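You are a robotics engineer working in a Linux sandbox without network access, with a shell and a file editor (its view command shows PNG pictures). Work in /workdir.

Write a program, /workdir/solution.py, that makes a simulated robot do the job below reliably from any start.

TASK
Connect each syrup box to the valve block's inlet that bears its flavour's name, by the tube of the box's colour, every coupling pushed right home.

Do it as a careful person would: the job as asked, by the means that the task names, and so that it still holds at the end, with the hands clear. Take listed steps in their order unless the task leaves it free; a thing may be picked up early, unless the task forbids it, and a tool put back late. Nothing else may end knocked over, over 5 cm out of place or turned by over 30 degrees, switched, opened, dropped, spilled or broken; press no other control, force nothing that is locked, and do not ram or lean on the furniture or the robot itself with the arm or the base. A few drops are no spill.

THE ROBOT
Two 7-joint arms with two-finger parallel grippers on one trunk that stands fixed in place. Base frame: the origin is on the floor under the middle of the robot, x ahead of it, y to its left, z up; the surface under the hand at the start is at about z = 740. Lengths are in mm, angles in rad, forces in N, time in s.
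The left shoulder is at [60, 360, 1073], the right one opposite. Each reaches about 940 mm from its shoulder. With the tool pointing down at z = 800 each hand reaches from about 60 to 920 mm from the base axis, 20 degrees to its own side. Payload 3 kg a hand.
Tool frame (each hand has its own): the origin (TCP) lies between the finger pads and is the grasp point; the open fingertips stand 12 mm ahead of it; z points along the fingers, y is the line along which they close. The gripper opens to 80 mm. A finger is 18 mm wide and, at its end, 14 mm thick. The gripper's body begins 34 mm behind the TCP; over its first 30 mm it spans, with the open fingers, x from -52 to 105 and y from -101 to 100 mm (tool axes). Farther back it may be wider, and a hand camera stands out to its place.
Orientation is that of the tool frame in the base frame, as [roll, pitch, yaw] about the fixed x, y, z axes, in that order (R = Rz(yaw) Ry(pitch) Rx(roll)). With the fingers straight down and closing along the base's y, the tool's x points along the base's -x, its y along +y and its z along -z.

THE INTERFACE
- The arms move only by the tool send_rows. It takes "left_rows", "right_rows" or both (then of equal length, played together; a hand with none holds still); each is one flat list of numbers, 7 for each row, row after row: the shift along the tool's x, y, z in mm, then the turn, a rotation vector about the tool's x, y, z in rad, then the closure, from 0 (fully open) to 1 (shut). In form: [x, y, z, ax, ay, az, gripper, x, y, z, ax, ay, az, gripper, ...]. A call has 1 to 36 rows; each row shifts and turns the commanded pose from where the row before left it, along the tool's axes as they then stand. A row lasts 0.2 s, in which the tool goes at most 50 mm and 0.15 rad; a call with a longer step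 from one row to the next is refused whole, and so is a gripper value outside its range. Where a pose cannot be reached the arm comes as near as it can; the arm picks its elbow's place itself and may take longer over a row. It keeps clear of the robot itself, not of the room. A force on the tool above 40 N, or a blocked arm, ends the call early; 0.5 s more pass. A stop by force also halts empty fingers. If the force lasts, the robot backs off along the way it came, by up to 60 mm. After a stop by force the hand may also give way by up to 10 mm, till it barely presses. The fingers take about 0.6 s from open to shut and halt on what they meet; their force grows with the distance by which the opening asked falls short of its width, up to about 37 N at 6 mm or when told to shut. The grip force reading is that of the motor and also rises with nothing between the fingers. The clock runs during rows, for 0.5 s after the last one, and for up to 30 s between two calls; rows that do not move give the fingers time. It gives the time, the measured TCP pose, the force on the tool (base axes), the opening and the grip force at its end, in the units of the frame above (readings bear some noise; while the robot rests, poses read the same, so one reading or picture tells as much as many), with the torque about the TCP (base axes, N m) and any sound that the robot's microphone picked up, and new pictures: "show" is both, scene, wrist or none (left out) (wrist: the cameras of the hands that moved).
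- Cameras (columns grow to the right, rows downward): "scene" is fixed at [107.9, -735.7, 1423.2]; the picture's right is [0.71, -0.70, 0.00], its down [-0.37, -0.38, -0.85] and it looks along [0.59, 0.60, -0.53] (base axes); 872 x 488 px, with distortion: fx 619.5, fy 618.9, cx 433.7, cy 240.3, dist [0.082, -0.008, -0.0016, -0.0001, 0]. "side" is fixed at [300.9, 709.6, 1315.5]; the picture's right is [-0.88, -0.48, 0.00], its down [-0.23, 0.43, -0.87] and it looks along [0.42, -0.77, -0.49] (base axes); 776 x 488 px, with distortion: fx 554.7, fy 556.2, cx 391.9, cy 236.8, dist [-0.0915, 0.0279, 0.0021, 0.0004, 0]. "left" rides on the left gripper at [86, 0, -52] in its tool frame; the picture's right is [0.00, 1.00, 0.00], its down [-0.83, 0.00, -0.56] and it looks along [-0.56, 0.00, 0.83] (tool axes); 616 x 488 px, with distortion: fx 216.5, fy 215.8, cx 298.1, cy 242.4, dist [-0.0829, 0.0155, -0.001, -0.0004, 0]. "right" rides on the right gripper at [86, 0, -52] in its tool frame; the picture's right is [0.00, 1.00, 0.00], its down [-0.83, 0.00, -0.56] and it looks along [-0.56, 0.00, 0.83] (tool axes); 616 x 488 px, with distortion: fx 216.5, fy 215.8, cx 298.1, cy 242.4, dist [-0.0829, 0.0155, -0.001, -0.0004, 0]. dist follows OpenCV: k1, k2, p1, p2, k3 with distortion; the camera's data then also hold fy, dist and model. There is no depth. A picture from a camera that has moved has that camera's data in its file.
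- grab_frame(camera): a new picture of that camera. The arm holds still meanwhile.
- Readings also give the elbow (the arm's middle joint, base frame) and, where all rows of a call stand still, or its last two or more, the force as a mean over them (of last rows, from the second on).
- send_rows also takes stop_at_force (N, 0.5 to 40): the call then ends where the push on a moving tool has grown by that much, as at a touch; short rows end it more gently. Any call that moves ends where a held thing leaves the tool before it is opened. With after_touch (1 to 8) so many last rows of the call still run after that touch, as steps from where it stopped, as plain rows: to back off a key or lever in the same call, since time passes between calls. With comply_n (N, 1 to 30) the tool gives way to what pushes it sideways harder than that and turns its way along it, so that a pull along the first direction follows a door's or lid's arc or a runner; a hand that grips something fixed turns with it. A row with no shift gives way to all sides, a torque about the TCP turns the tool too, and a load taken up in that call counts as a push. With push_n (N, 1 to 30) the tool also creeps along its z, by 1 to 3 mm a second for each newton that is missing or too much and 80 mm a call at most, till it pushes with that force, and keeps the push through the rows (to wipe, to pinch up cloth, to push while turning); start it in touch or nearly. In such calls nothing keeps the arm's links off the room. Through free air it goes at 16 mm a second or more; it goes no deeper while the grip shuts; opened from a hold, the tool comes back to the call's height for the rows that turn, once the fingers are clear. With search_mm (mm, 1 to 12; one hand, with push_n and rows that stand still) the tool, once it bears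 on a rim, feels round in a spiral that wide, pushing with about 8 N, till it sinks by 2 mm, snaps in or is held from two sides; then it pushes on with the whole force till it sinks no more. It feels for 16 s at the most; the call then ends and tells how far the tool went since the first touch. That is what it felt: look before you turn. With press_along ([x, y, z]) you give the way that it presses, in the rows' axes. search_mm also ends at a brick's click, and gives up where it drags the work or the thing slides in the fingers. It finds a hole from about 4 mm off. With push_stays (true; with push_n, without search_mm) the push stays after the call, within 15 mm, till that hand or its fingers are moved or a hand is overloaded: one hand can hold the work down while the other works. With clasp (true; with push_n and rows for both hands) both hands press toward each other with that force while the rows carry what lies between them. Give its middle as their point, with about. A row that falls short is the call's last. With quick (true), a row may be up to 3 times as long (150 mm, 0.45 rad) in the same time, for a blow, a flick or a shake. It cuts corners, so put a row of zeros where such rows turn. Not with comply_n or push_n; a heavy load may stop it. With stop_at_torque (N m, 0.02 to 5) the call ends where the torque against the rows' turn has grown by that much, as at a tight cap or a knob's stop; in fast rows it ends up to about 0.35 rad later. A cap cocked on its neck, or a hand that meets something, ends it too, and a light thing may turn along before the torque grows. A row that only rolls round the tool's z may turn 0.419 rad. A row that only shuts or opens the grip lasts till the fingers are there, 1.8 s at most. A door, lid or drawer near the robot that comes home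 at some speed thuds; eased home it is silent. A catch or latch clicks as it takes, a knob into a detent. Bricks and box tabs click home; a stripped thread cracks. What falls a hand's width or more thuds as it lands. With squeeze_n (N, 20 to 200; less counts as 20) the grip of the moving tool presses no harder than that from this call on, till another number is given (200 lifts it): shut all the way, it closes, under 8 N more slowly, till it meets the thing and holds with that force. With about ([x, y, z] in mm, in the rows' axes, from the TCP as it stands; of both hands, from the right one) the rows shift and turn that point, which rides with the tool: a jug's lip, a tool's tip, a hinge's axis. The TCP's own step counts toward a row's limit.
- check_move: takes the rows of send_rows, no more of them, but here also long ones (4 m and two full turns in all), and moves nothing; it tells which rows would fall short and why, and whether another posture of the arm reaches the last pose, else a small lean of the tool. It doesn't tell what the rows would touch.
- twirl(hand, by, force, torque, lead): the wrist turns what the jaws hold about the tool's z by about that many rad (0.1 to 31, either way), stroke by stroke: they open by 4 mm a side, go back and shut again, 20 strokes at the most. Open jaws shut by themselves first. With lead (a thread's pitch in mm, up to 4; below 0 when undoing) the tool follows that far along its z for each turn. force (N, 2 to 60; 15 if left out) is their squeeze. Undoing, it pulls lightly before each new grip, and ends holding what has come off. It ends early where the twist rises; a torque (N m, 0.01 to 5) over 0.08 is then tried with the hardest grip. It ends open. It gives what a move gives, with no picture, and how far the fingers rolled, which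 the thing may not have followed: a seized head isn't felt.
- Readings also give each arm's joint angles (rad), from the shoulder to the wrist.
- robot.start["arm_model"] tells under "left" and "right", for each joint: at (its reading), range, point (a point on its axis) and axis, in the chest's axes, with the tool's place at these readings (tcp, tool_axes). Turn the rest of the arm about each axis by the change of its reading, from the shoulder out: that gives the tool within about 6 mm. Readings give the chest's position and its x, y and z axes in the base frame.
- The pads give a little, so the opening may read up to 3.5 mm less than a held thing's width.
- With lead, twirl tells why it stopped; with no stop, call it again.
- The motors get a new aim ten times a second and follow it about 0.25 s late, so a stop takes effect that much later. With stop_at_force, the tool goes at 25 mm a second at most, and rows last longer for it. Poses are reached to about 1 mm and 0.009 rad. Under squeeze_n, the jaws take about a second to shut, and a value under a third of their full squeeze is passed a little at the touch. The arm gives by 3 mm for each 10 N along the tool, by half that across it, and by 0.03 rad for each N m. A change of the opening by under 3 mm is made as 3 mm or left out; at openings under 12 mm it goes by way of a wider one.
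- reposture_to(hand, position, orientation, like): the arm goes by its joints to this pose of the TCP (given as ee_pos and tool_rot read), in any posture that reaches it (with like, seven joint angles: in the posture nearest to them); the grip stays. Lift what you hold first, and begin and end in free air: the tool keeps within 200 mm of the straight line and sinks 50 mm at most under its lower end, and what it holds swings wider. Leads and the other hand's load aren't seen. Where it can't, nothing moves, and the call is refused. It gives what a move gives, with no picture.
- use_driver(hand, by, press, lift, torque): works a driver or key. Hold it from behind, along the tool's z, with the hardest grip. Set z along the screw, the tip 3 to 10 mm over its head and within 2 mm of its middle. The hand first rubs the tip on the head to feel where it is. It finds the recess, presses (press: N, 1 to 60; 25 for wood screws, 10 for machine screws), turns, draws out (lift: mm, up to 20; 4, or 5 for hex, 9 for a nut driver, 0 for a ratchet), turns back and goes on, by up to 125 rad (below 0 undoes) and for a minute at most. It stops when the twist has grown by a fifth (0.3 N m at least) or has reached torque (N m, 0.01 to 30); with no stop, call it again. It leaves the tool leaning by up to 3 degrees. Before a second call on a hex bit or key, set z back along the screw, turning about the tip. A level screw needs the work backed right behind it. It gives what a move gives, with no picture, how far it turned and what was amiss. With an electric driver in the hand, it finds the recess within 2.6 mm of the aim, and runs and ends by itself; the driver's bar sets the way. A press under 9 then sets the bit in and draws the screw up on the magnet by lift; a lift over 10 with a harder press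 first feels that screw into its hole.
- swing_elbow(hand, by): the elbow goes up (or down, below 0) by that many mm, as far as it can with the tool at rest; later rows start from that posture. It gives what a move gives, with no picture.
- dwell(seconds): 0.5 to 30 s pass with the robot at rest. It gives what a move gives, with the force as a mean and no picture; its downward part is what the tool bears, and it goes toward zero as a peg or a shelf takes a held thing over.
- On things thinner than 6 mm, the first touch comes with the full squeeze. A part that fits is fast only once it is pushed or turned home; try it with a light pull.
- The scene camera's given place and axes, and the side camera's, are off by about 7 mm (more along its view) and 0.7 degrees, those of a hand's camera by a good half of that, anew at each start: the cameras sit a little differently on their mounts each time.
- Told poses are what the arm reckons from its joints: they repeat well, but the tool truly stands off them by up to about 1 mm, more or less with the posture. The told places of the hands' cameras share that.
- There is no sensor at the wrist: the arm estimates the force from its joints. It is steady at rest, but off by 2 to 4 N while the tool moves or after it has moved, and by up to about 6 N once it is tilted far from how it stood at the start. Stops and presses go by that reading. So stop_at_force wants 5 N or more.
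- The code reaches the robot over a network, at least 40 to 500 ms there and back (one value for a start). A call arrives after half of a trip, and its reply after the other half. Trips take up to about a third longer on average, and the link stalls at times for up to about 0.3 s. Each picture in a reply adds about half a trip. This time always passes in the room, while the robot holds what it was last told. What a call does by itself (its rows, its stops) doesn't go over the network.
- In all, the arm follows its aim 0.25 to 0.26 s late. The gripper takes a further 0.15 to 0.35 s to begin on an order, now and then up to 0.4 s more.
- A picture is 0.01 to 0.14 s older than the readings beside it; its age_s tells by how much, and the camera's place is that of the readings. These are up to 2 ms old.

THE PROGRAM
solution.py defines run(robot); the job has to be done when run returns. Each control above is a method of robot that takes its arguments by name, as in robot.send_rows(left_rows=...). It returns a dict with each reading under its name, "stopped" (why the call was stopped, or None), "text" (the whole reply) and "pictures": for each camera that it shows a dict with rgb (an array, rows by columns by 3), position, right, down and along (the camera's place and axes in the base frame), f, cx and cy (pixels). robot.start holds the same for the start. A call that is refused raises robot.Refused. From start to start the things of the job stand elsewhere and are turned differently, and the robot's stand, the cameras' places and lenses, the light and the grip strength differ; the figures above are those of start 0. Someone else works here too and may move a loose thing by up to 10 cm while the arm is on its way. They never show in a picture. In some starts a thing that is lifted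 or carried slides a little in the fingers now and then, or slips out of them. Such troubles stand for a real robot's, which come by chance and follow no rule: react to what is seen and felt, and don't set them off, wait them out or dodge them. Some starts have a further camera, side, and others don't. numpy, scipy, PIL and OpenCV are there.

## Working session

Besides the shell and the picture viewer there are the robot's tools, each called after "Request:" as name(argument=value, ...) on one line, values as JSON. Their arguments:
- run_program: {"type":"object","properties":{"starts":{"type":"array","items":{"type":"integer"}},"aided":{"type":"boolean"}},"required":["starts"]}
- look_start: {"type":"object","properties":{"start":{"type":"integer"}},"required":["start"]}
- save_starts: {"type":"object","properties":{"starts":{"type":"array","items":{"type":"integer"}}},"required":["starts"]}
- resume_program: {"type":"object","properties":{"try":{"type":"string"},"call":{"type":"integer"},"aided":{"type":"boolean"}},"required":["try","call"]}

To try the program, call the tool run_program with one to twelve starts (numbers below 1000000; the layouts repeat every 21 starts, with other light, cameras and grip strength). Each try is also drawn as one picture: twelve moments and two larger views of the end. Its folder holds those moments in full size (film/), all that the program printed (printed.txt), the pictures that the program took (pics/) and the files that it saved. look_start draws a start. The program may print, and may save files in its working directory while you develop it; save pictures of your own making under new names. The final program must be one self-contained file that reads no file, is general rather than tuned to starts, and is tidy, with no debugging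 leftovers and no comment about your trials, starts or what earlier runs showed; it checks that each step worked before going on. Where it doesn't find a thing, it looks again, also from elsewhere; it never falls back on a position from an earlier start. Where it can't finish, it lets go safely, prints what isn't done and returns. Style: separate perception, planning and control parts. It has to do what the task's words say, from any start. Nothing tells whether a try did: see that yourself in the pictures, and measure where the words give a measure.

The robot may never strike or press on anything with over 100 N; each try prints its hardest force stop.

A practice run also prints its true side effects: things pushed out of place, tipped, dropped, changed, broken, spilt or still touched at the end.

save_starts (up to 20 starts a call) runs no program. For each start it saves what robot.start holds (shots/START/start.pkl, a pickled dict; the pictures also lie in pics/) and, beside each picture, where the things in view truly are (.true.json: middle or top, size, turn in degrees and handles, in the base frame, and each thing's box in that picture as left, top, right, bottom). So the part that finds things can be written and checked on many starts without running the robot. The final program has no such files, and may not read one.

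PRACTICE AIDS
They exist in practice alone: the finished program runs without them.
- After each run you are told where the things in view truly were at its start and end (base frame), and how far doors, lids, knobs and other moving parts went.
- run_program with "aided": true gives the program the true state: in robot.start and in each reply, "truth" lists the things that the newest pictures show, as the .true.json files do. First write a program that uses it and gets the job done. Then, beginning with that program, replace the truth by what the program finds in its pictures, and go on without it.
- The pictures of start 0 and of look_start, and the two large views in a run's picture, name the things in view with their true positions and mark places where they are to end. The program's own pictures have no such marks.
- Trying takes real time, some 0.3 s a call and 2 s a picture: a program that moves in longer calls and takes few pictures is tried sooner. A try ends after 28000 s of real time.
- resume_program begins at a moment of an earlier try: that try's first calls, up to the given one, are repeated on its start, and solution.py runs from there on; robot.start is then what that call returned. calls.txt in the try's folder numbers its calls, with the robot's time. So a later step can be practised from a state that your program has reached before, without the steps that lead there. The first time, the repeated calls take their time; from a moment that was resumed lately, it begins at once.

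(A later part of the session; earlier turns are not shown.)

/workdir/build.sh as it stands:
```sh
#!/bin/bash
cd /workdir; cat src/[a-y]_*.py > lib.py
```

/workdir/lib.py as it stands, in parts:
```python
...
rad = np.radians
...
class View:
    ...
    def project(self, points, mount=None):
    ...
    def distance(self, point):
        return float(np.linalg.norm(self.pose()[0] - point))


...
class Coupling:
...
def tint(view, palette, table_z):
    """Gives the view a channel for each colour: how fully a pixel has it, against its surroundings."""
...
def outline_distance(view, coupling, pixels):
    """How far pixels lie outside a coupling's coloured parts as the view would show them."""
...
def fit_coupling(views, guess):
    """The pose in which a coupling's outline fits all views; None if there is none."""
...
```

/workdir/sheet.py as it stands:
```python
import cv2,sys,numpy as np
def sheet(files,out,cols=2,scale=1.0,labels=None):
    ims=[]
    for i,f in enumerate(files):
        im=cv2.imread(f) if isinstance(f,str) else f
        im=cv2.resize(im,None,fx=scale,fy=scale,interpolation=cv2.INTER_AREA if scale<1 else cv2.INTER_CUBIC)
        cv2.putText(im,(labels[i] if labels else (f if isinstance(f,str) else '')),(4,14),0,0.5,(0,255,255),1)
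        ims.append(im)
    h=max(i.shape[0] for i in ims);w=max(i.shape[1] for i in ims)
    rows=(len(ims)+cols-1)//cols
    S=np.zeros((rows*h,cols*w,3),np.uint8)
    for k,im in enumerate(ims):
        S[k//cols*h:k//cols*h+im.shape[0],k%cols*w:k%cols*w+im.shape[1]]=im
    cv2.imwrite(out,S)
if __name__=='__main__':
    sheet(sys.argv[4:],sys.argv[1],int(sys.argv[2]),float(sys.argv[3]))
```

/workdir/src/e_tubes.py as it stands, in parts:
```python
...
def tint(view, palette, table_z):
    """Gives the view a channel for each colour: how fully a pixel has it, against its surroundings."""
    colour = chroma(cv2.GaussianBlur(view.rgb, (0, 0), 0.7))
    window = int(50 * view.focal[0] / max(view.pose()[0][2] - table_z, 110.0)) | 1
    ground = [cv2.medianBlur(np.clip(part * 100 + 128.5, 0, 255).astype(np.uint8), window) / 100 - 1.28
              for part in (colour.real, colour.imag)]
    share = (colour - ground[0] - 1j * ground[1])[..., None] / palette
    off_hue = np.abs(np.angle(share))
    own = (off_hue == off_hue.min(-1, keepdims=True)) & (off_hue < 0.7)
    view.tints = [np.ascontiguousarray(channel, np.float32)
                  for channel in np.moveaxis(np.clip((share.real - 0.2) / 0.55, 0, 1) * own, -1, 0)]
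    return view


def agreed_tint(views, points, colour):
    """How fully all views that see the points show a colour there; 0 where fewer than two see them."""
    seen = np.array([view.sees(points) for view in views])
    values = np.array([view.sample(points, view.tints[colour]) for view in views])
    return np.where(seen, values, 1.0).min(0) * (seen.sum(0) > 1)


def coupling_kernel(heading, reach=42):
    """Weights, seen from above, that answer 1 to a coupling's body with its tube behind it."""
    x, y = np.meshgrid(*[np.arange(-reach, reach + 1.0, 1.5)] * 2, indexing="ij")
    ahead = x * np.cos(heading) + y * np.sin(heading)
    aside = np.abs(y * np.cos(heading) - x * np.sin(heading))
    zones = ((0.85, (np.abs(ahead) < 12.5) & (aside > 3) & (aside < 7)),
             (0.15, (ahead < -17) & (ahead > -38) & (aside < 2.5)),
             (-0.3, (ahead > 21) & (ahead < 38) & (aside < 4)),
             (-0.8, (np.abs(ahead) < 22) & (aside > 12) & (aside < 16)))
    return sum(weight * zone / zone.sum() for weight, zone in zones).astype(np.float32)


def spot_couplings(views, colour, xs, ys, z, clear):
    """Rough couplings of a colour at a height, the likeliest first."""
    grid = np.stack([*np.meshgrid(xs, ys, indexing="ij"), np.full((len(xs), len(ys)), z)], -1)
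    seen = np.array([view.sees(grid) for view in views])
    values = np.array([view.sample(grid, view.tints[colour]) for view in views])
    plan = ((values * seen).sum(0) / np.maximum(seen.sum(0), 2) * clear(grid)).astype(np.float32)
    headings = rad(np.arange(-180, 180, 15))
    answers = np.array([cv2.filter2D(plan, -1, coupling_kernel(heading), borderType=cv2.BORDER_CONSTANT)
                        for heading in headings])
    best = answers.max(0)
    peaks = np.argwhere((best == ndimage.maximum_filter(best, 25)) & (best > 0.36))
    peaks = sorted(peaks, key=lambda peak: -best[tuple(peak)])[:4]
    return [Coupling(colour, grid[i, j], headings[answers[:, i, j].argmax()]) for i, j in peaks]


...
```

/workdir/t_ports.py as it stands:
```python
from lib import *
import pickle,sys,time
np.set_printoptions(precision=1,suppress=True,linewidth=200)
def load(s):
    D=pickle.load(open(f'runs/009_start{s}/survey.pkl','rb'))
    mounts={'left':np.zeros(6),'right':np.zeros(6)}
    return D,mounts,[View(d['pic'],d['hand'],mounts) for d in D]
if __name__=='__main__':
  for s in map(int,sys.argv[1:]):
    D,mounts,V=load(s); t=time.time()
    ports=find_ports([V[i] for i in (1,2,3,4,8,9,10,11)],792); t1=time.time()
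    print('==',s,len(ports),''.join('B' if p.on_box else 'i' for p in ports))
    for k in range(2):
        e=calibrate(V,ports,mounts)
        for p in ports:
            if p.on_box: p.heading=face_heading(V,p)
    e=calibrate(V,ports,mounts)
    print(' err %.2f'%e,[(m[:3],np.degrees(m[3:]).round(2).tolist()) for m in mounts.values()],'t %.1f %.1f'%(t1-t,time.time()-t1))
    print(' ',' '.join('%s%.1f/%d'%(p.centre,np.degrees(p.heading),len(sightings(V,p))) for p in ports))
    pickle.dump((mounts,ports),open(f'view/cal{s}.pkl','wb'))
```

View /workdir/view/a.jpg

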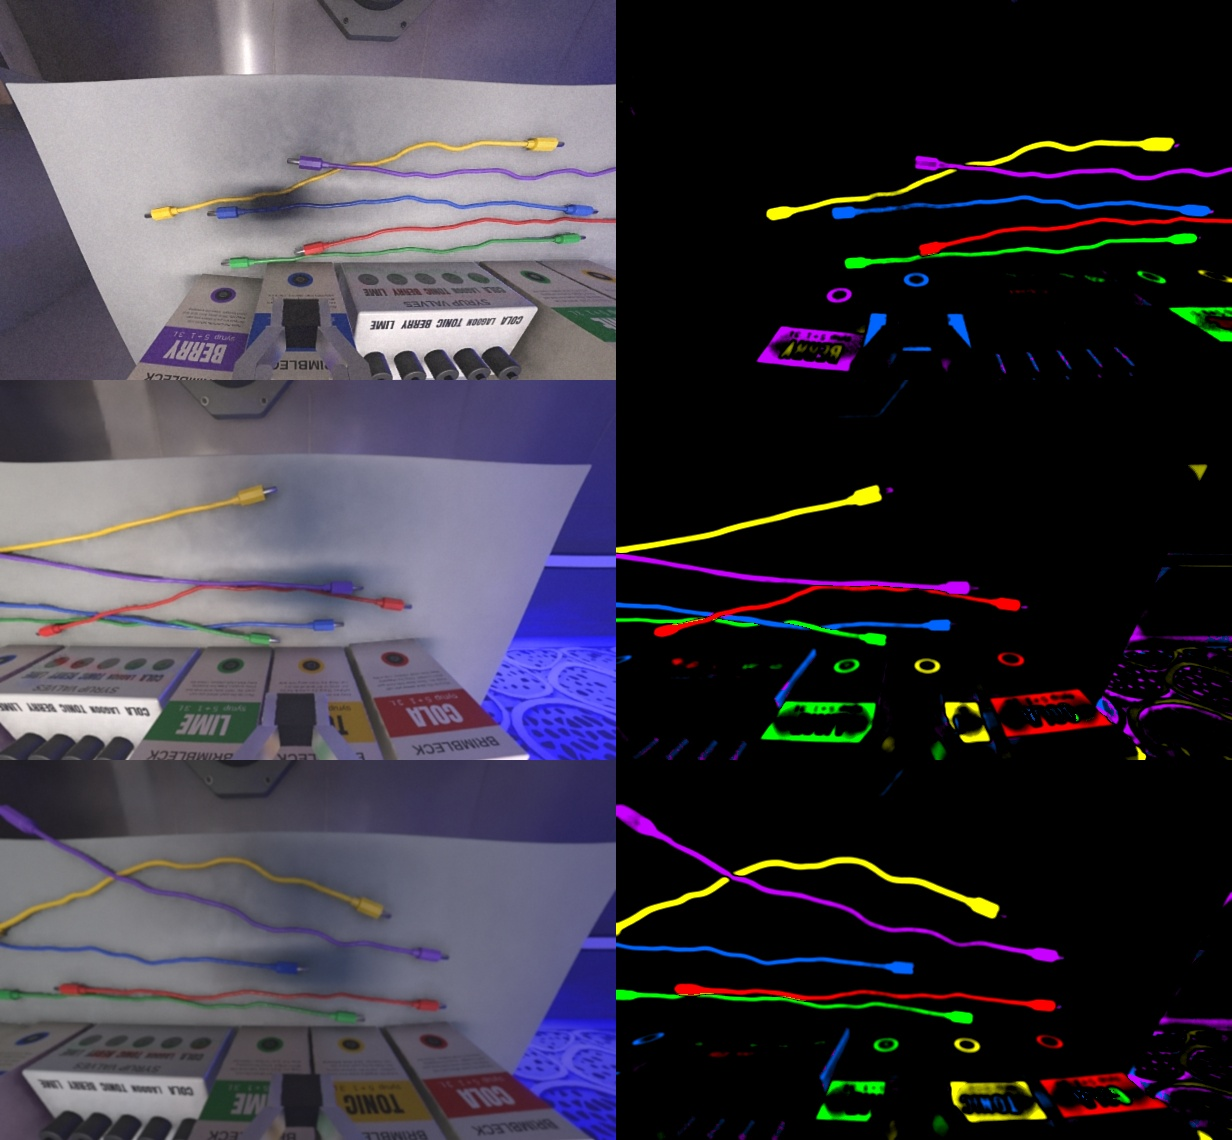

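```bash
cd /workdir && python3 - <<'EOF'
import re
s=open('src/e_tubes.py').read()
old=s[s.index("    view.tints = [np.asc"):s.index("def agreed_tint")]
new='''    view.tints = []
    for amount in np.moveaxis((share.real * own).astype(np.float32), -1, 0):
        peak = np.maximum(cv2.dilate(amount, np.ones((7, 7))), 0.75)
        filled = cv2.morphologyEx(amount, cv2.MORPH_CLOSE, cv2.getStructuringElement(cv2.MORPH_ELLIPSE, (7, 7)))
        view.tints.append(np.clip((filled / peak - 0.22) / 0.52, 0, 1))
    return view


'''
s=s.replace(old,new)
s=s.replace("(aside > 3) & (aside < 7))","(aside > 4.4) & (aside < 7.6))").replace("(best > 0.36)","(best > 0.4)")
open('src/e_tubes.py','w').write(s)
EOF
./build.sh; python3 t_tubes.py 0 6 12 16 18 28 45 62 | awk '{$1=$1};1' | cut -c1-90
```

```text
== 0 tz 740.8 t 0.9
red [718.8 283.2 748. ] h 90 p -2.1 mis 0.10 err [0.8 2.2 0. ]
red [718.1 155.7 737.5] h 92 p -21.1 mis 0.34 err [ 0.1 -125.3 -10.5]
red [722.4 -7.6 748. ] h -88 p 16.4 mis 0.33 err [-46.6 255.4 -0. ]
red [735.1 -48.3 739.4] h 89 p -19.9 mis 0.29 err [-33.9 214.7 -8.6]
yellow [610.1 52.7 753.8] h 90 p 18.8 mis 0.19 err [0.1 0.7 5.8]
yellow [611.4 -27.6 722.8] h 96 p -28.9 mis 0.35 err [ 1.4 -79.6 -25.2]
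yellow [ 617.4 -110. 742.1] h -93 p 7.2 mis 0.32 err [ 7.4 -162. -5.9]
green [748.7 167.3 750.1] h 98 p 5.7 mis 0.14 err [-0.3 0.3 2.1]
green [773.5 -22.1 740.3] h 90 p -15.2 mis 0.30 err [ 24.5 -189.1 -7.7]
green [756.1 61.8 743.5] h 88 p -8.2 mis 0.31 err [ 7.1 -105.2 -4.5]
green [ 770.7 -105.3 745.1] h -96 p 5.7 mis 0.27 err [ 21.7 -272.3 -2.9]
blue [701.7 161.2 748.4] h 86 p 0.1 mis 0.16 err [-0.3 1.2 0.4]
blue [696.2 -7.4 747.6] h -88 p 14.9 mis 0.30 err [ -5.8 -167.4 -0.4]
blue [ 689.3 -115.4 745.7] h -102 p 9.2 mis 0.29 err [-21.7 271.6 -2.3]
blue [693.2 -83.3 744.9] h -95 p 4.7 mis 0.29 err [ -8.8 -243.3 -3.1]
purple [635.6 279.5 748.4] h 92 p -4.6 mis 0.15 err [0.6 3.5 0.4]
purple [653. -66.5 749.8] h -81 p 22.8 mis 0.33 err [ 10. 204.5 1.8]
purple [649.6 160. 729.1] h -75 p -15.5 mis 0.38 err [ 14.6 -116. -18.9]
purple [647.6 142.4 741.6] h 73 p -30.4 mis 0.37 err [ 12.6 -133.6 -6.4]
red [ 768.8 -261.3 748.3] h -75 p -1.0 mis 0.10 err [-0.2 1.7 0.3]
red [722.9 53. 744.9] h 87 p 10.9 mis 0.27 err [ 4.9 -228. -3.1]
red [735.4 -59.1 743.1] h -74 p -9.2 mis 0.29 err [-33.6 203.9 -4.9]
red [ 742.2 -158. 744.6] h 107 p -3.3 mis 0.31 err [-26.8 105. -3.4]
yellow [ 711.5 -483.8 748.9] h -79 p -3.4 mis 0.09 err [0.5 0.2 0.9]
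yellow [609.3 53.8 749. ] h 91 p -2.1 mis 0.09 err [-0.7 1.8 1. ]
yellow [ 688.4 -338.3 741.3] h 98 p -10.4 mis 0.35 err [-22.6 145.7 -6.7]
yellow [ 692.8 -374. 743.5] h 93 p -7.6 mis 0.36 err [-18.2 110. -4.5]
green [ 794.8 -378.2 747.5] h -84 p -0.8 mis 0.10 err [ 0.8 0.8 -0.5]
green [ 788.5 -287.8 745.2] h 87 p -9.0 mis 0.31 err [-5.5 91.2 -2.8]
green [ 791.1 -331.1 747.2] h -78 p -6.3 mis 0.32 err [-2.9 47.9 -0.8]
green [772.7 -89.2 742.3] h -89 p -11.5 mis 0.29 err [ 23.7 -256.2 -5.7]
blue [ 711.1 -386.4 749.4] h -85 p -1.7 mis 0.10 err [0.1 0.6 1.4]
blue [ 693.9 -105.4 733.9] h -92 p -20.1 mis 0.34 err [ -8.1 -265.4 -14.1]
blue [700.8 -39.3 739.8] h 80 p 4.4 mis 0.33 err [ -1.2 -199.3 -8.2]
blue [ 699.6 -209.8 743.6] h -78 p -5.2 mis 0.34 err [-11.4 177.2 -4.4]
purple [ 643.6 -268.1 746.7] h -94 p -11.7 mis 0.18 err [ 0.6 2.9 -1.3]
purple [ 654.5 -168.3 720.5] h -98 p -31.0 mis 0.33 err [ 11.5 102.7 -27.5]
purple [655.2 57.6 738.9] h 84 p 11.1 mis 0.31 err [ 20.2 -218.4 -9.1]
purple [653.3 38. 743.3] h 76 p 11.7 mis 0.31 err [ 18.3 -238. -4.7]
t 19.4
== 6 tz 740.3 t 1.1
red [756. 415.8 747.5] h 84 p -1.8 mis 0.09 err [ 1. 0.8 -0.5]
red [745.1 107.7 741.9] h 92 p -12.6 mis 0.34 err [ 13.1 240.7 -6.1]
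red [ 733.3 -132.1 749. ] h -92 p -1.8 mis 0.11 err [1.3 0.9 1. ]
red [742.5 12.7 746.8] h -96 p 3.4 mis 0.25 err [ 10.5 145.7 -1.2]
yellow [623.8 308.6 747.7] h 72 p -4.0 mis 0.09 err [-0.2 0.6 -0.3]
yellow [570.9 45.9 738.1] h -100 p -26.2 mis 0.39 err [ -53.1 -262.1 -9.9]
yellow [571. 126.4 740.1] h 99 p -1.0 mis 0.32 err [ -53. -181.6 -7.9]
yellow [592. 201.7 736. ] h -97 p -8.5 mis 0.32 err [ -32. -106.3 -12. ]
green [776.5 293.3 749.3] h 81 p 0.2 mis 0.09 err [0.5 1.3 1.3]
green [758.8 152.9 743.5] h 95 p -5.3 mis 0.32 err [ -17.2 -139.1 -4.5]
green [750.5 37.3 742.5] h -108 p -2.0 mis 0.23 err [ -25.5 -254.7 -5.5]
green [758.2 167.4 743. ] h -95 p -5.5 mis 0.34 err [ -17.8 -124.6 -5. ]
blue [701.1 206.2 748. ] h 83 p -4.2 mis 0.11 err [0.1 0.2 0. ]
blue [692.4 112.1 744.3] h -97 p -2.8 mis 0.33 err [ -8.6 -93.9 -3.7]
blue [691.7 39.8 745.8] h -88 p 8.1 mis 0.34 err [ -9.3 -166.2 -2.2]
blue [684. -25.6 744.5] h 76 p -11.3 mis 0.30 err [ -17. -231.6 -3.5]
purple [680.3 398.7 748.6] h 81 p -4.5 mis 0.14 err [0.3 1.7 0.6]
purple nofit [528.5 -97.3 748.3]
purple [584.7 -1. 751.2] h -116 p 7.9 mis 0.35 err [ 64.7 120. 19.2]
purple [607.9 68.3 741.5] h 79 p -20.9 mis 0.37 err [ 87.9 189.3 9.5]
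red [ 731.6 -130.1 751.1] h -96 p 0.6 mis 0.19 err [-0.4 2.9 3.1]
red [749.4 44. 744.7] h 77 p 8.2 mis 0.29 err [ 17.4 177. -3.3]
red [738.9 -28.7 742.9] h 97 p 3.8 mis 0.33 err [ 6.9 104.3 -5.1]
yellow [ 648.4 -221. 749.2] h -75 p 8.7 mis 0.18 err [-0.6 1. 1.2]
yellow [571.6 48. 741.3] h 95 p 7.1 mis 0.33 err [ -52.4 -260. -6.7]
yellow [589.2 -25.5 742.5] h 116 p 5.3 mis 0.28 err [-59.8 196.5 -5.5]
yellow [ 614.3 -116. 735.9] h -77 p -18.4 mis 0.36 err [-34.7 106. -12.1]
green [ 744.6 -253.3 746.6] h -85 p -7.6 mis 0.12 err [ 1.6 1.7 -1.4]
green [755.9 48.7 745.7] h 80 p 11.1 mis 0.29 err [ -20.1 -243.3 -2.3]
green [745.9 -97.6 734.3] h -101 p -10.3 mis 0.24 err [ 2.9 157.4 -13.7]
green [ 746.7 -154.7 743.5] h 96 p 0.7 mis 0.27 err [ 3.7 100.3 -4.5]
blue [ 657.3 -340.2 748.9] h -94 p -1.1 mis 0.10 err [ 1.3 -0.2 0.9]
blue [ 672.2 -207.4 719. ] h -98 p -27.0 mis 0.38 err [ 16.2 132.6 -29. ]
blue [677.6 -59.2 746. ] h 79 p 20.0 mis 0.33 err [ -23.4 -265.2 -2. ]
blue [690.8 55.7 744.4] h 99 p 10.8 mis 0.27 err [ -10.2 -150.3 -3.6]
purple [ 520.3 -121.1 733.4] h -119 p -16.5 mis 0.10 err [ 0.3 -0.1 1.4]
purple [604.4 43.8 749.7] h 68 p 8.2 mis 0.33 err [ 84.4 164.8 17.7]
purple [583.7 1.4 744. ] h -121 p -11.7 mis 0.37 err [ 63.7 122.4 12. ]
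purple [555.7 -52.6 744.6] h -123 p -12.5 mis 0.35 err [35.7 68.4 12.6]
t 17.6
== 12 tz 741.0 t 0.9
red [724.4 361.9 747.5] h 80 p -3.2 mis 0.09 err [ 2.4 2.9 -0.5]
red [726.7 -4.1 748. ] h 89 p -19.7 mis 0.31 err [-38.3 175.9 -1. ]
red [ 742.4 -104.9 761.4] h -81 p 15.2 mis 0.29 err [-22.6 75.1 12.4]
red [712.3 55.2 737.6] h 106 p -24.6 mis 0.34 err [-52.7 235.2 -11.4]
yellow [586.4 172. 748.2] h 103 p -3.8 mis 0.09 err [0.4 1. 0.2]
yellow [ 632.6 -108. 748.1] h -82 p 13.8 mis 0.31 err [-21.4 264. 0.1]
yellow [617.5 -3.4 746.9] h -78 p 16.4 mis 0.34 err [ 31.5 -174.4 -1.1]
yellow [605.7 59.7 737.7] h -80 p 2.5 mis 0.37 err [ 19.7 -111.3 -10.3]
green [779. 169.6 750.6] h 77 p -4.6 mis 0.10 err [2. 0.6 1.6]
green [754.1 43. 749.5] h -98 p 1.8 mis 0.20 err [ -22.9 -126. 0.5]
green [754.5 43.4 749. ] h -98 p -0.7 mis 0.22 err [ -22.5 -125.6 0. ]
green [753.7 -37.7 745.2] h 92 p 5.2 mis 0.25 err [ -23.3 -206.7 -3.8]
blue [756.6 265. 747.9] h 90 p -2.5 mis 0.09 err [ 1.6 2. -0.1]
blue [745. -44. 751.2] h -94 p -3.9 mis 0.26 err [ 30. 239. 3.2]
blue [756.3 44.5 747.7] h 83 p -6.8 mis 0.22 err [ 1.3 -218.5 -0.3]
blue [759.9 96.9 748.8] h -84 p 6.7 mis 0.26 err [ 4.9 -166.1 0.8]
purple [699.6 286.5 748.5] h 89 p -1.9 mis 0.14 err [1.6 2.5 0.5]
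purple [696.1 161.8 747.3] h -87 p -4.1 mis 0.27 err [ -1.9 -122.2 -0.7]
purple [694.4 95.5 748.2] h 78 p -1.9 mis 0.33 err [ -3.6 -188.5 0.2]
purple [ 663.6 -110.1 747. ] h -103 p 7.4 mis 0.27 err [ 33.6 147.9 -2. ]
red [ 765.4 -178.7 750.4] h -73 p -6.2 mis 0.13 err [0.4 1.3 1.4]
red [728.6 -31.5 750.5] h 102 p -0.2 mis 0.31 err [-36.4 148.5 1.5]
red [709.3 53.9 746.5] h 115 p 2.1 mis 0.27 err [-55.7 233.9 -2.5]
red [ 745.8 -101.7 748.1] h -74 p -5.5 mis 0.28 err [-19.2 78.3 -0.9]
yellow [ 655.4 -372.2 746.8] h -88 p -0.9 mis 0.10 err [ 1.4 -0.2 -1.2]
yellow [ 648.7 -271.7 735. ] h 96 p -7.5 mis 0.31 err [ -5.3 100.3 -13. ]
yellow [629.8 -83. 748.3] h 99 p 4.4 mis 0.34 err [ 43.8 -254. 0.3]
yellow [617.3 1.5 751.8] h 100 p 15.0 mis 0.30 err [ 31.3 -169.5 3.8]
green [ 752.3 -378.1 746.9] h -87 p -3.6 mis 0.09 err [ 2.3 -1.1 -1.1]
green [ 750. -123.3 747.5] h 92 p 4.3 mis 0.32 err [ -0. 253.7 -0.5]
green [ 751.6 -197.8 743.8] h -88 p -6.7 mis 0.34 err [ 1.6 179.2 -4.2]
green [ 750.8 -266.4 742.6] h 94 p -6.9 mis 0.32 err [ 0.8 110.6 -5.4]
blue [ 717.5 -281.7 747.2] h -93 p -6.8 mis 0.11 err [ 2.5 1.3 -0.8]
blue [743.6 -42.5 752.8] h -93 p -7.7 mis 0.28 err [ 28.6 240.5 4.8]
blue [757.9 47.2 744.5] h 89 p 5.1 mis 0.24 err [ 2.9 -215.8 -3.5]
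blue [ 726.8 -162.7 748.3] h 88 p 10.0 mis 0.32 err [ 11.8 120.3 0.3]
purple [ 631.7 -257.9 750.5] h -104 p -3.1 mis 0.11 err [1.7 0.1 1.5]
purple [683.5 -5.4 739. ] h -93 p -27.4 mis 0.30 err [ 53.5 252.6 -10. ]
purple [ 648.1 -191.4 729.2] h -101 p -23.0 mis 0.34 err [ 18.1 66.6 -19.8]
t 18.7
== 16 tz 740.5 t 0.9
red [754.2 372.2 748.2] h 85 p -0.7 mis 0.09 err [1.2 1.2 0.2]
red [736.4 67.1 741.7] h 90 p -12.1 mis 0.33 err [ 18.4 243.1 -6.3]
red [738.1 136.2 743.7] h -98 p -4.8 mis 0.36 err [ -14.9 -234.8 -4.3]
red [741.9 196.4 744.4] h 86 p -4.5 mis 0.35 err [ -11.1 -174.6 -3.6]
yellow [616.6 171.9 751.9] h 89 p 20.0 mis 0.18 err [ 0.6 -1.1 3.9]
yellow [605.8 -20.6 735.7] h 103 p -24.2 mis 0.36 err [ -10.2 -193.6 -12.3]
yellow [604.6 -96.1 745.5] h -98 p 7.0 mis 0.29 err [ -11.4 -269.1 -2.5]
yellow [616.1 52.6 741.3] h -83 p 5.4 mis 0.36 err [ 0.1 -120.4 -6.7]
green [753.7 166.7 751.6] h 94 p 6.4 mis 0.16 err [-1.3 -1.3 3.6]
green [765.6 -35.1 744.9] h -88 p 9.4 mis 0.29 err [ 10.6 -203.1 -3.1]
green [758. 17.3 746.5] h -84 p 13.7 mis 0.32 err [ 3. -150.7 -1.5]
green [ 758.4 -108.4 745.2] h -98 p 4.5 mis 0.27 err [ -5.6 271.6 -2.8]
blue [700.7 126.2 750.5] h 94 p 9.4 mis 0.17 err [-0.3 -0.8 2.5]
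blue [702.1 -42. 748.5] h -88 p 19.7 mis 0.31 err [ 1.1 -169. 0.5]
blue [698.6 32.6 745.3] h -98 p 7.4 mis 0.30 err [ -2.4 -94.4 -2.7]
blue [ 698.7 -100.1 745.7] h -108 p 5.7 mis 0.29 err [ -2.3 -227.1 -2.3]
purple [680.5 281.1 750.1] h 81 p 2.5 mis 0.13 err [0.5 1.1 2.1]
purple [615.8 -97. 748. ] h -111 p 11.9 mis 0.33 err [ 78.8 146. -0. ]
purple [628.1 -26.6 742.6] h 75 p -20.7 mis 0.33 err [ 91.1 216.4 -5.4]
purple [669.7 208.5 744.2] h 71 p -23.1 mis 0.38 err [-10.3 -71.5 -3.8]
red [ 717.1 -174.8 751.8] h -102 p 16.1 mis 0.16 err [-0.9 1.2 3.8]
red [734.2 -4. 742.6] h -96 p -10.6 mis 0.29 err [ 16.2 172. -5.4]
red [726.7 -37.1 745.4] h 86 p 5.2 mis 0.31 err [ 8.7 138.9 -2.6]
red [724.5 -94.3 745.7] h 91 p 7.8 mis 0.30 err [ 6.5 81.7 -2.3]
yellow [ 594.5 -375.3 747.7] h -96 p -4.5 mis 0.09 err [-0.5 -1.3 -0.3]
yellow [ 611.8 -202.7 739.2] h 81 p -1.7 mis 0.31 err [ 16.8 171.3 -8.8]
yellow [ 604.7 -261.3 740.7] h -99 p 1.7 mis 0.31 err [ 9.7 112.7 -7.3]
yellow [ 604.1 -263.1 740.5] h 80 p -8.6 mis 0.32 err [ 9.1 110.9 -7.5]
green [ 765.3 -381.4 747.2] h -86 p -2.7 mis 0.09 err [ 1.3 -1.4 -0.8]
green [752.9 48. 746.8] h 98 p 6.7 mis 0.30 err [ -2.1 -120. -1.2]
green [ 763. -276.4 743. ] h 95 p -4.5 mis 0.32 err [ -1. 103.6 -5. ]
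green [761.2 -80.1 747. ] h 89 p 13.7 mis 0.30 err [ 6.2 -248.1 -1. ]
blue [ 690.4 -422.6 747.7] h -89 p -3.1 mis 0.09 err [ 0.4 -1.6 -0.3]
blue [ 695.8 -301. 733. ] h -87 p -26.2 mis 0.37 err [ 5.8 120. -15. ]
blue [ 693.6 -139.9 746.8] h 83 p 10.2 mis 0.35 err [ -7.4 -266.9 -1.2]
blue [704.6 -47.3 743. ] h -77 p -9.4 mis 0.30 err [ 3.6 -174.3 -5. ]
purple [ 536.7 -243.4 748. ] h -122 p -1.7 mis 0.09 err [-0.3 -0.4 -0. ]
purple [ 613.5 -102.1 747.2] h 67 p 4.7 mis 0.36 err [ 76.5 140.9 -0.8]
purple [628. -22.1 740.1] h 79 p 7.7 mis 0.34 err [ 91. 220.9 -7.9]
purple [652.3 51.8 744.8] h 67 p 11.2 mis 0.32 err [ -27.7 -228.2 -3.2]
t 19.6
== 18 tz 740.1 t 0.9
red [751.1 199.4 747.7] h 85 p -1.8 mis 0.13 err [ 1.1 0.4 -0.3]
red [ 736.1 -101. 746.2] h -82 p 10.8 mis 0.29 err [-46.9 243. -1.8]
red [736.4 -34.7 743.8] h -102 p 2.5 mis 0.30 err [ -13.6 -233.7 -4.2]
red [742.2 39.2 742.7] h 79 p -7.4 mis 0.31 err [ -7.8 -159.8 -5.3]
yellow [646.2 40.6 754. ] h 94 p 20.6 mis 0.17 err [ 0.2 -0.4 6. ]
yellow [656.9 -76.6 741.9] h -79 p 21.7 mis 0.32 err [ 10.9 -117.6 -6.1]
yellow [ 651.6 -105.4 748.1] h -106 p 12.0 mis 0.31 err [ 5.6 -146.4 0.1]
green [770. 42.9 751.8] h 100 p 15.8 mis 0.15 err [-2. -1.1 3.8]
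green [ 769.6 -106.4 746.9] h -83 p 9.5 mis 0.29 err [ -2.4 -150.4 -1.1]
blue [692.2 105.9 750.9] h 99 p 14.5 mis 0.19 err [-0.8 -0.1 2.9]
blue [699.8 -25.8 749.9] h -86 p 16.7 mis 0.31 err [ 6.8 -131.8 1.9]
blue [ 711. -105.1 745.3] h -101 p 5.6 mis 0.30 err [ 18. -211.1 -2.7]
blue [708.5 -59. 737.9] h 97 p -24.2 mis 0.31 err [ 15.5 -165. -10.1]
purple [595.4 110.9 749.5] h 91 p 10.6 mis 0.24 err [ 0.4 -0.1 1.5]
purple [ 607.5 -115.9 742.4] h -84 p 10.6 mis 0.33 err [ 12.5 -226.9 -5.6]
purple [604.2 -20.5 742.5] h 78 p -28.3 mis 0.36 err [ 9.2 -131.5 -5.5]
purple [603.6 -5.6 740.4] h -74 p 17.6 mis 0.37 err [ 8.6 -116.6 -7.6]
red [ 786. -344.7 747.9] h -67 p -6.3 mis 0.13 err [ 3. -0.7 -0.1]
red [ 752.9 -237.2 749.3] h 110 p 5.8 mis 0.30 err [-30.1 106.8 1.3]
red [739.4 -38. 736.1] h -95 p -10.1 mis 0.31 err [ -10.6 -237. -11.9]
red [ 772.6 -302.2 744.2] h -74 p -5.6 mis 0.28 err [-10.4 41.8 -3.8]
yellow [ 675.4 -505.5 749.5] h -84 p -7.8 mis 0.12 err [1.4 0.5 1.5]
yellow [646.8 42.9 748.1] h 92 p -2.3 mis 0.12 err [0.8 1.9 0.1]
yellow [ 662.1 -240.4 739.4] h 95 p -7.6 mis 0.38 err [-11.9 265.6 -8.6]
yellow [ 668.4 -295.8 742.7] h 99 p -10.4 mis 0.37 err [ -5.6 210.2 -5.3]
green [ 761.2 -504.2 748.3] h -89 p -3.6 mis 0.15 err [ 1.2 -0.2 0.3]
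green [773.5 46. 748.3] h 86 p -2.5 mis 0.13 err [1.5 2. 0.3]
green [ 770.2 -306.7 745.8] h 82 p 5.1 mis 0.29 err [ 10.2 197.3 -2.2]
green [ 761.5 -392.3 745.9] h 93 p -6.6 mis 0.31 err [ 1.5 111.7 -2.1]
blue [ 723.1 -441.9 748.6] h -81 p -5.7 mis 0.13 err [ 1.1 -0.9 0.6]
blue [ 708.4 -165.8 733.6] h -95 p -14.0 mis 0.34 err [ 15.4 -271.8 -14.4]
blue [715.9 -92.9 738. ] h 85 p 12.2 mis 0.32 err [ 22.9 -198.9 -10. ]
blue [ 703.5 -184. 743.2] h 98 p 0.6 mis 0.34 err [-18.5 257. -4.8]
purple [ 616.5 -439.8 744.4] h -89 p -4.4 mis 0.14 err [ 0.5 -3.8 -3.6]
purple [603.3 -23.7 745.2] h 76 p 22.4 mis 0.36 err [ 8.3 -134.7 -2.8]
purple [597.6 36.9 745.8] h 94 p 16.7 mis 0.33 err [ 2.6 -74.1 -2.2]
purple [ 607.5 -239.9 751.4] h 102 p -6.2 mis 0.31 err [ -8.5 196.1 3.4]
t 16.9
== 28 tz 740.4 t 1.1
red [739.6 337.7 747.8] h 87 p -1.0 mis 0.08 err [ 0.6 0.7 -0.2]
red [733.6 33. 740.2] h 91 p -15.5 mis 0.32 err [ 9.6 244. -7.8]
red [735.9 231.5 741.8] h -90 p -9.2 mis 0.34 err [ -3.1 -105.5 -6.2]
red [734.4 198.3 739.6] h 93 p -10.1 mis 0.33 err [ -4.6 -138.7 -8.4]
yellow [569.8 160.2 747.6] h 99 p -5.9 mis 0.09 err [-0.2 0.2 -0.4]
yellow [591.2 28.8 744.9] h 84 p -26.2 mis 0.39 err [ 21.2 -131.2 -3.1]
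yellow [606.7 -73.2 747.8] h -83 p 5.6 mis 0.32 err [ 36.7 -233.2 -0.2]
yellow [590.3 -26. 737.2] h 117 p -15.5 mis 0.36 err [ 20.3 -186. -10.8]
green [766.4 183.9 748.3] h 83 p -5.1 mis 0.11 err [ 1.4 -1.1 0.3]
green [761.9 45. 740.7] h 92 p -15.4 mis 0.31 err [ -3.1 -140. -7.3]
green [ 755.5 -111.5 744.7] h -95 p 6.1 mis 0.28 err [ 8.5 251.5 -3.3]
green [766.1 -18.6 745. ] h -92 p 10.5 mis 0.29 err [ 1.1 -203.6 -3. ]
blue [697.2 225.7 747.5] h 89 p -3.9 mis 0.12 err [ 1.2 -0.3 -0.5]
blue [703.5 58.5 743.2] h -84 p 8.1 mis 0.34 err [ 7.5 -167.5 -4.8]
blue [695. -66.3 742.9] h 94 p -8.7 mis 0.29 err [ -6. 255.7 -5.1]
blue [694.2 -50.5 746.2] h -108 p 14.1 mis 0.29 err [ -6.8 271.5 -1.8]
purple [659. 340.4 748.6] h 86 p 0.2 mis 0.15 err [1. 1.4 0.6]
purple [649.8 123.6 735.5] h -84 p -2.2 mis 0.36 err [ -8.2 -215.4 -12.5]
purple [ 602.5 -103.3 749.5] h -119 p 9.1 mis 0.32 err [38.5 93.7 1.5]
purple [626.7 -27.3 738.1] h 77 p -22.2 mis 0.33 err [ 62.7 169.7 -9.9]
red [ 723.3 -208.9 750.6] h -96 p 8.5 mis 0.16 err [-0.7 2.1 2.6]
red [732.9 -48.3 740.1] h -90 p -19.7 mis 0.32 err [ 8.9 162.7 -7.9]
red [730.8 -45.4 746.3] h 83 p 5.9 mis 0.31 err [ 6.8 165.6 -1.7]
red [ 725.1 -104.6 746.1] h 99 p 6.5 mis 0.31 err [ 1.1 106.4 -1.9]
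yellow [ 643.4 -383.6 747.3] h -83 p -3.3 mis 0.09 err [ 0.4 -0.6 -0.7]
yellow [ 635.5 -325.4 739.2] h -79 p -0.1 mis 0.31 err [-7.5 57.6 -8.8]
yellow [ 628.1 -232.3 734.3] h 96 p -8.2 mis 0.31 err [-14.9 150.7 -13.7]
yellow [ 630. -214.9 725.6] h -80 p -38.8 mis 0.40 err [-13. 168.1 -22.4]
green [ 748.4 -362.9 747.1] h -91 p -1.4 mis 0.10 err [ 1.4 0.1 -0.9]
green [ 754.4 -195.1 741.4] h -92 p -8.8 mis 0.32 err [ 7.4 167.9 -6.6]
green [765.1 -53. 740.8] h -88 p -18.6 mis 0.31 err [ 0.1 -238. -7.2]
green [758. 49.7 746. ] h 104 p 5.5 mis 0.28 err [ -7. -135.3 -2. ]
blue [ 702.5 -321.6 746.9] h -88 p -2.1 mis 0.11 err [ 1.5 0.4 -1.1]
blue [696.3 -49.2 740.7] h -95 p -20.1 mis 0.31 err [ -4.7 272.8 -7.3]
blue [703.2 7.6 746.9] h 81 p 10.9 mis 0.30 err [ 7.2 -218.4 -1.1]
blue [ 699.4 -228.5 743.3] h 96 p -3.6 mis 0.34 err [-1.6 93.5 -4.7]
purple [ 564.3 -196.8 749.8] h -115 p -5.0 mis 0.10 err [0.3 0.2 1.8]
purple [ 593.3 -122.3 743. ] h -116 p -15.2 mis 0.39 err [29.3 74.7 -5. ]
purple [618.7 -51.9 740.1] h -108 p -25.5 mis 0.35 err [ 54.7 145.1 -7.9]
purple [629.3 38.1 751.5] h 81 p 13.1 mis 0.31 err [ 65.3 235.1 3.5]
t 20.0
== 45 tz 740.9 t 1.0
red [749.9 370.8 747.4] h 84 p -2.9 mis 0.09 err [ 0.9 0.8 -0.6]
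red [747.4 -47.5 750.6] h -94 p 19.2 mis 0.31 err [-35.6 125.5 2.6]
red [732.7 79. 748.6] h -88 p 11.4 mis 0.33 err [-50.3 252. 0.6]
red [744.8 37.3 743.4] h 89 p -13.2 mis 0.30 err [-38.2 210.3 -4.6]
yellow [623.6 252.3 748.6] h 86 p -4.1 mis 0.08 err [ 0.6 -0.7 0.6]
yellow [608.5 56.8 734.4] h 102 p -24.9 mis 0.37 err [ -14.5 -196.2 -13.6]
yellow [609.1 5.1 744.9] h 74 p -27.1 mis 0.35 err [ -13.9 -247.9 -3.1]
yellow [620.1 128. 734.5] h -85 p -22.2 mis 0.39 err [ -2.9 -125. -13.5]
green [770.9 178. 751.1] h 87 p -0.2 mis 0.12 err [-1.1 -1. 3.1]
green [770.6 36.2 742.3] h 93 p -14.3 mis 0.30 err [ -1.4 -142.8 -5.7]
green [774.8 -21.8 746.8] h -93 p 12.9 mis 0.29 err [ 2.8 -200.8 -1.2]
green [771.9 -66.4 745. ] h -103 p 0.7 mis 0.26 err [ -0.1 -245.4 -3. ]
blue [725.8 179.7 749.1] h 80 p -5.4 mis 0.11 err [-0.2 -0.3 1.1]
blue [709.9 22.9 750.5] h -93 p 15.1 mis 0.31 err [ -16.1 -157.1 2.5]
blue [714.4 93. 745.4] h 78 p -4.1 mis 0.32 err [-11.6 -87. -2.6]
blue [701.9 -94.9 746.9] h -105 p 7.7 mis 0.28 err [-18.1 272.1 -1.1]
purple [702.2 322.9 748. ] h 84 p -4.0 mis 0.11 err [0.2 0.9 0. ]
purple [692.3 112.1 743.8] h -84 p 7.8 mis 0.35 err [ -9.7 -209.9 -4.2]
purple [679. -17.2 740. ] h 94 p -19.6 mis 0.30 err [ 7. 207.8 -8. ]
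purple [699.2 204.9 740.4] h -81 p -7.2 mis 0.36 err [ -2.8 -117.1 -7.6]
red [ 782.8 -172.3 750.6] h -66 p -7.6 mis 0.13 err [-0.2 0.7 2.6]
red [752.9 -68.8 747.5] h 110 p -2.1 mis 0.30 err [-30.1 104.2 -0.5]
red [739.4 55.6 744.7] h 106 p 3.3 mis 0.27 err [-43.6 228.6 -3.3]
red [748. -36.7 745.8] h 98 p 0.9 mis 0.28 err [-35. 136.3 -2.2]
yellow [ 584.6 -293.7 749.8] h -95 p -5.8 mis 0.09 err [-0.4 0.3 1.8]
yellow [ 597.1 -145.6 722.3] h -102 p -34.6 mis 0.38 err [ 12.1 148.4 -25.7]
yellow [ 591.7 -187.6 742.3] h 81 p -1.6 mis 0.32 err [ 6.7 106.4 -5.7]
yellow [609.2 6. 742.9] h 74 p 8.7 mis 0.35 err [ -13.8 -247. -5.1]
green [ 764.7 -368.9 748.2] h -90 p -0.2 mis 0.09 err [0.7 0.1 0.2]
green [773. -62.9 744.6] h -92 p -13.9 mis 0.28 err [ 1. -241.9 -3.4]
green [ 767.2 -193.6 744.6] h -90 p -6.4 mis 0.33 err [ 3.2 175.4 -3.4]
green [768. 37.8 744.7] h 107 p 1.7 mis 0.28 err [ -4. -141.2 -3.3]
blue [ 721.1 -366.9 747. ] h -85 p -2.6 mis 0.10 err [ 1.1 0.1 -1. ]
blue [708.3 -85.8 734.5] h -93 p -18.5 mis 0.33 err [ -17.7 -265.8 -13.5]
blue [ 714.8 -282.6 743.3] h -73 p -11.8 mis 0.33 err [-5.2 84.4 -4.7]
blue [714.2 -36.9 737.5] h -98 p -11.7 mis 0.33 err [ -11.8 -216.9 -10.5]
purple [ 670.8 -224. 751.7] h -99 p 16.0 mis 0.16 err [-1.2 1. 3.7]
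purple [ 677.4 -117.7 747.2] h 85 p 9.4 mis 0.35 err [ 5.4 107.3 -0.8]
purple [678.7 49.1 743. ] h 87 p 10.9 mis 0.30 err [ -23.3 -272.9 -5. ]
purple [682.3 -38.4 740.9] h -75 p -15.0 mis 0.30 err [ 10.3 186.6 -7.1]
t 18.7
== 62 tz 741.8 t 0.9
red [744.4 261.4 748.2] h 75 p -1.6 mis 0.13 err [ 0.4 -2.6 0.2]
red [710.4 126.5 740.4] h 84 p -3.2 mis 0.33 err [ -33.6 -137.5 -7.6]
red [689.7 -61.7 734.7] h -86 p 13.1 mis 0.30 err [ 3.7 216.3 -13.3]
red [ 684.4 -117.7 741.9] h -103 p 8.9 mis 0.28 err [ -1.6 160.3 -6.1]
yellow [633.1 158.8 752.6] h 90 p 21.7 mis 0.20 err [-0.9 -5.2 4.6]
yellow [622.9 -40.6 749.2] h -78 p 8.6 mis 0.35 err [ -11.1 -204.6 1.2]
yellow [631.6 40.2 736.9] h -84 p 8.5 mis 0.36 err [ -2.4 -123.8 -11.1]
yellow [ 618.4 -100.1 742.1] h -108 p 11.4 mis 0.32 err [ -15.6 -264.1 -5.9]
green [767. 23.5 752.3] h 105 p 20.3 mis 0.21 err [-3. -4.5 4.3]
blue [771.6 145.2 749.1] h 84 p 2.2 mis 0.18 err [-0.4 -3.8 1.1]
blue [762.8 61.6 743.8] h 77 p -5.7 mis 0.33 err [ -9.2 -87.4 -4.2]
blue [760.5 13.2 744.8] h -91 p 5.8 mis 0.33 err [ -11.5 -135.8 -3.2]
blue [763. -19.3 736.9] h 85 p -15.5 mis 0.34 err [ -9. -168.3 -11.1]
purple [666.6 73.2 749.3] h 89 p 11.5 mis 0.23 err [-0.4 -3.8 1.3]
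purple [ 645.8 -113.9 740.7] h -95 p 10.6 mis 0.31 err [ -21.2 -190.9 -7.3]
red [ 687.8 -276.8 746.9] h -85 p -4.9 mis 0.13 err [ 1.8 1.2 -1.1]
red [ 681.4 -172.7 744.8] h 99 p 1.2 mis 0.34 err [ -4.6 105.3 -3.2]
red [690.4 -96.3 727.5] h -95 p -19.2 mis 0.34 err [ 4.4 181.7 -20.5]
red [688.5 21.6 738.5] h 82 p 10.3 mis 0.30 err [ -55.5 -242.4 -9.5]
yellow [ 599. -385.7 741.7] h -94 p -2.7 mis 0.11 err [-0. -2.7 -6.3]
yellow [ 611. -253.8 730. ] h -96 p 2.5 mis 0.35 err [ 12. 129.2 -18. ]
yellow [ 617.4 -211.4 709.2] h -97 p -34.6 mis 0.43 err [ 18.4 171.6 -38.8]
yellow [ 607.3 -270.8 730.8] h 78 p -7.3 mis 0.31 err [ 8.3 112.2 -17.2]
green [771. 28.5 749.7] h 85 p -3.9 mis 0.12 err [1. 0.5 1.7]
green [ 739.1 -518.3 749.7] h -89 p -6.3 mis 0.15 err [0.1 1.7 1.7]
green [ 750.3 -361.5 735.8] h -95 p -12.4 mis 0.30 err [ 11.3 158.5 -12.2]
green [764.5 -33.3 746.2] h 92 p 4.1 mis 0.21 err [ -5.5 -61.3 -1.8]
blue [ 732. -397.4 747.7] h -90 p -7.4 mis 0.13 err [ 2. 0.6 -0.3]
blue [ 741.1 -272.1 739.7] h -89 p -17.7 mis 0.37 err [ 11.1 125.9 -8.3]
blue [763. 43.1 743.9] h 85 p 0.7 mis 0.32 err [ -9. -105.9 -4.1]
blue [763.9 -46.3 743.4] h -74 p -16.1 mis 0.28 err [ -8.1 -195.3 -4.6]
purple [ 605.4 -476.9 735.7] h -96 p -3.9 mis 0.12 err [ -0.6 -8.9 -12.3]
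purple [ 627.1 -298.5 726. ] h 81 p -12.6 mis 0.30 err [ 21.1 169.5 -22. ]
purple [ 634.2 -178.4 732.5] h -115 p -35.0 mis 0.37 err [ -32.8 -255.4 -15.5]
purple [ 627.5 -213.5 721.5] h -93 p -36.1 mis 0.41 err [ 21.5 254.5 -26.5]
t 16.2
```

```bash
cd /workdir && cat > dbg.py <<'EOF'
from lib import *
from sheet import sheet
COL=np.array([[0,0,255],[0,255,255],[0,255,0],[255,100,0],[255,0,200]],np.float32)
def show(v): return np.clip(np.stack(v.tints,-1)@COL,0,255).astype(np.uint8)
def crops(vs,c,size=200):
    out=[]
    for v in vs:
        sc=v.focal[0]/v.distance(c.centre); r=max(48*sc,30); m=v.project(c.centre)
        u,w=np.meshgrid(np.linspace(m[0]-r,m[0]+r,size),np.linspace(m[1]-r,m[1]+r,size))
        d=outline_distance(v,c,np.c_[u.ravel(),w.ravel()]).reshape(size,size)
        for src in (v.rgb[:,:,::-1].astype(np.uint8),show(v)):
            im=cv2.remap(np.ascontiguousarray(src),u.astype(np.float32),w.astype(np.float32),cv2.INTER_CUBIC)
            im[np.abs(d)<r/size]=255; out.append(im)
    return out
EOF
cat > t_v.py <<'EOF'
from t_ports import *
from dbg import *
PAL=np.array([0.55+0.3j,0.1+0.6j,-0.35+0.08j,-0.15-0.55j,0.16-0.43j])
ims=[]
for s,idx,c,p,h in ((0,(0,6,1,2),1,(610,49,748),90),(0,(7,13,8,9),4,(643,-267,749),-93),(0,(0,6,1,2),0,(718,277,748),90),(18,(7,13,8,9),1,(674,-502,748),-84)):
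    D,mounts,V=load(s); m,ports=pickle.load(open(f'view/cal{s}.pkl','rb')); mounts.update(m)
    vs=[tint(V[i],PAL,740) for i in idx]
    f=fit_coupling(vs,Coupling(c,np.array(p,float),rad(h))); print(f.centre,np.degrees([f.heading,f.pitch]),f.misfit)
    ims+=crops(vs,f,170)
sheet(ims,'view/a.jpg',8,1)
EOF
python3 t_v.py
```

```text
[610.2  48.9 752.5] [90.3 18.7] 0.19163599297753234
[ 643.9 -264.2  747.6] [-93.5 -11.8] 0.19382736702778658
[718.7 279.2 748.2] [89.6 -2.2] 0.10163376977753669
[ 675.  -501.5  750. ] [-84.   -7.8] 0.12375281445320067
```

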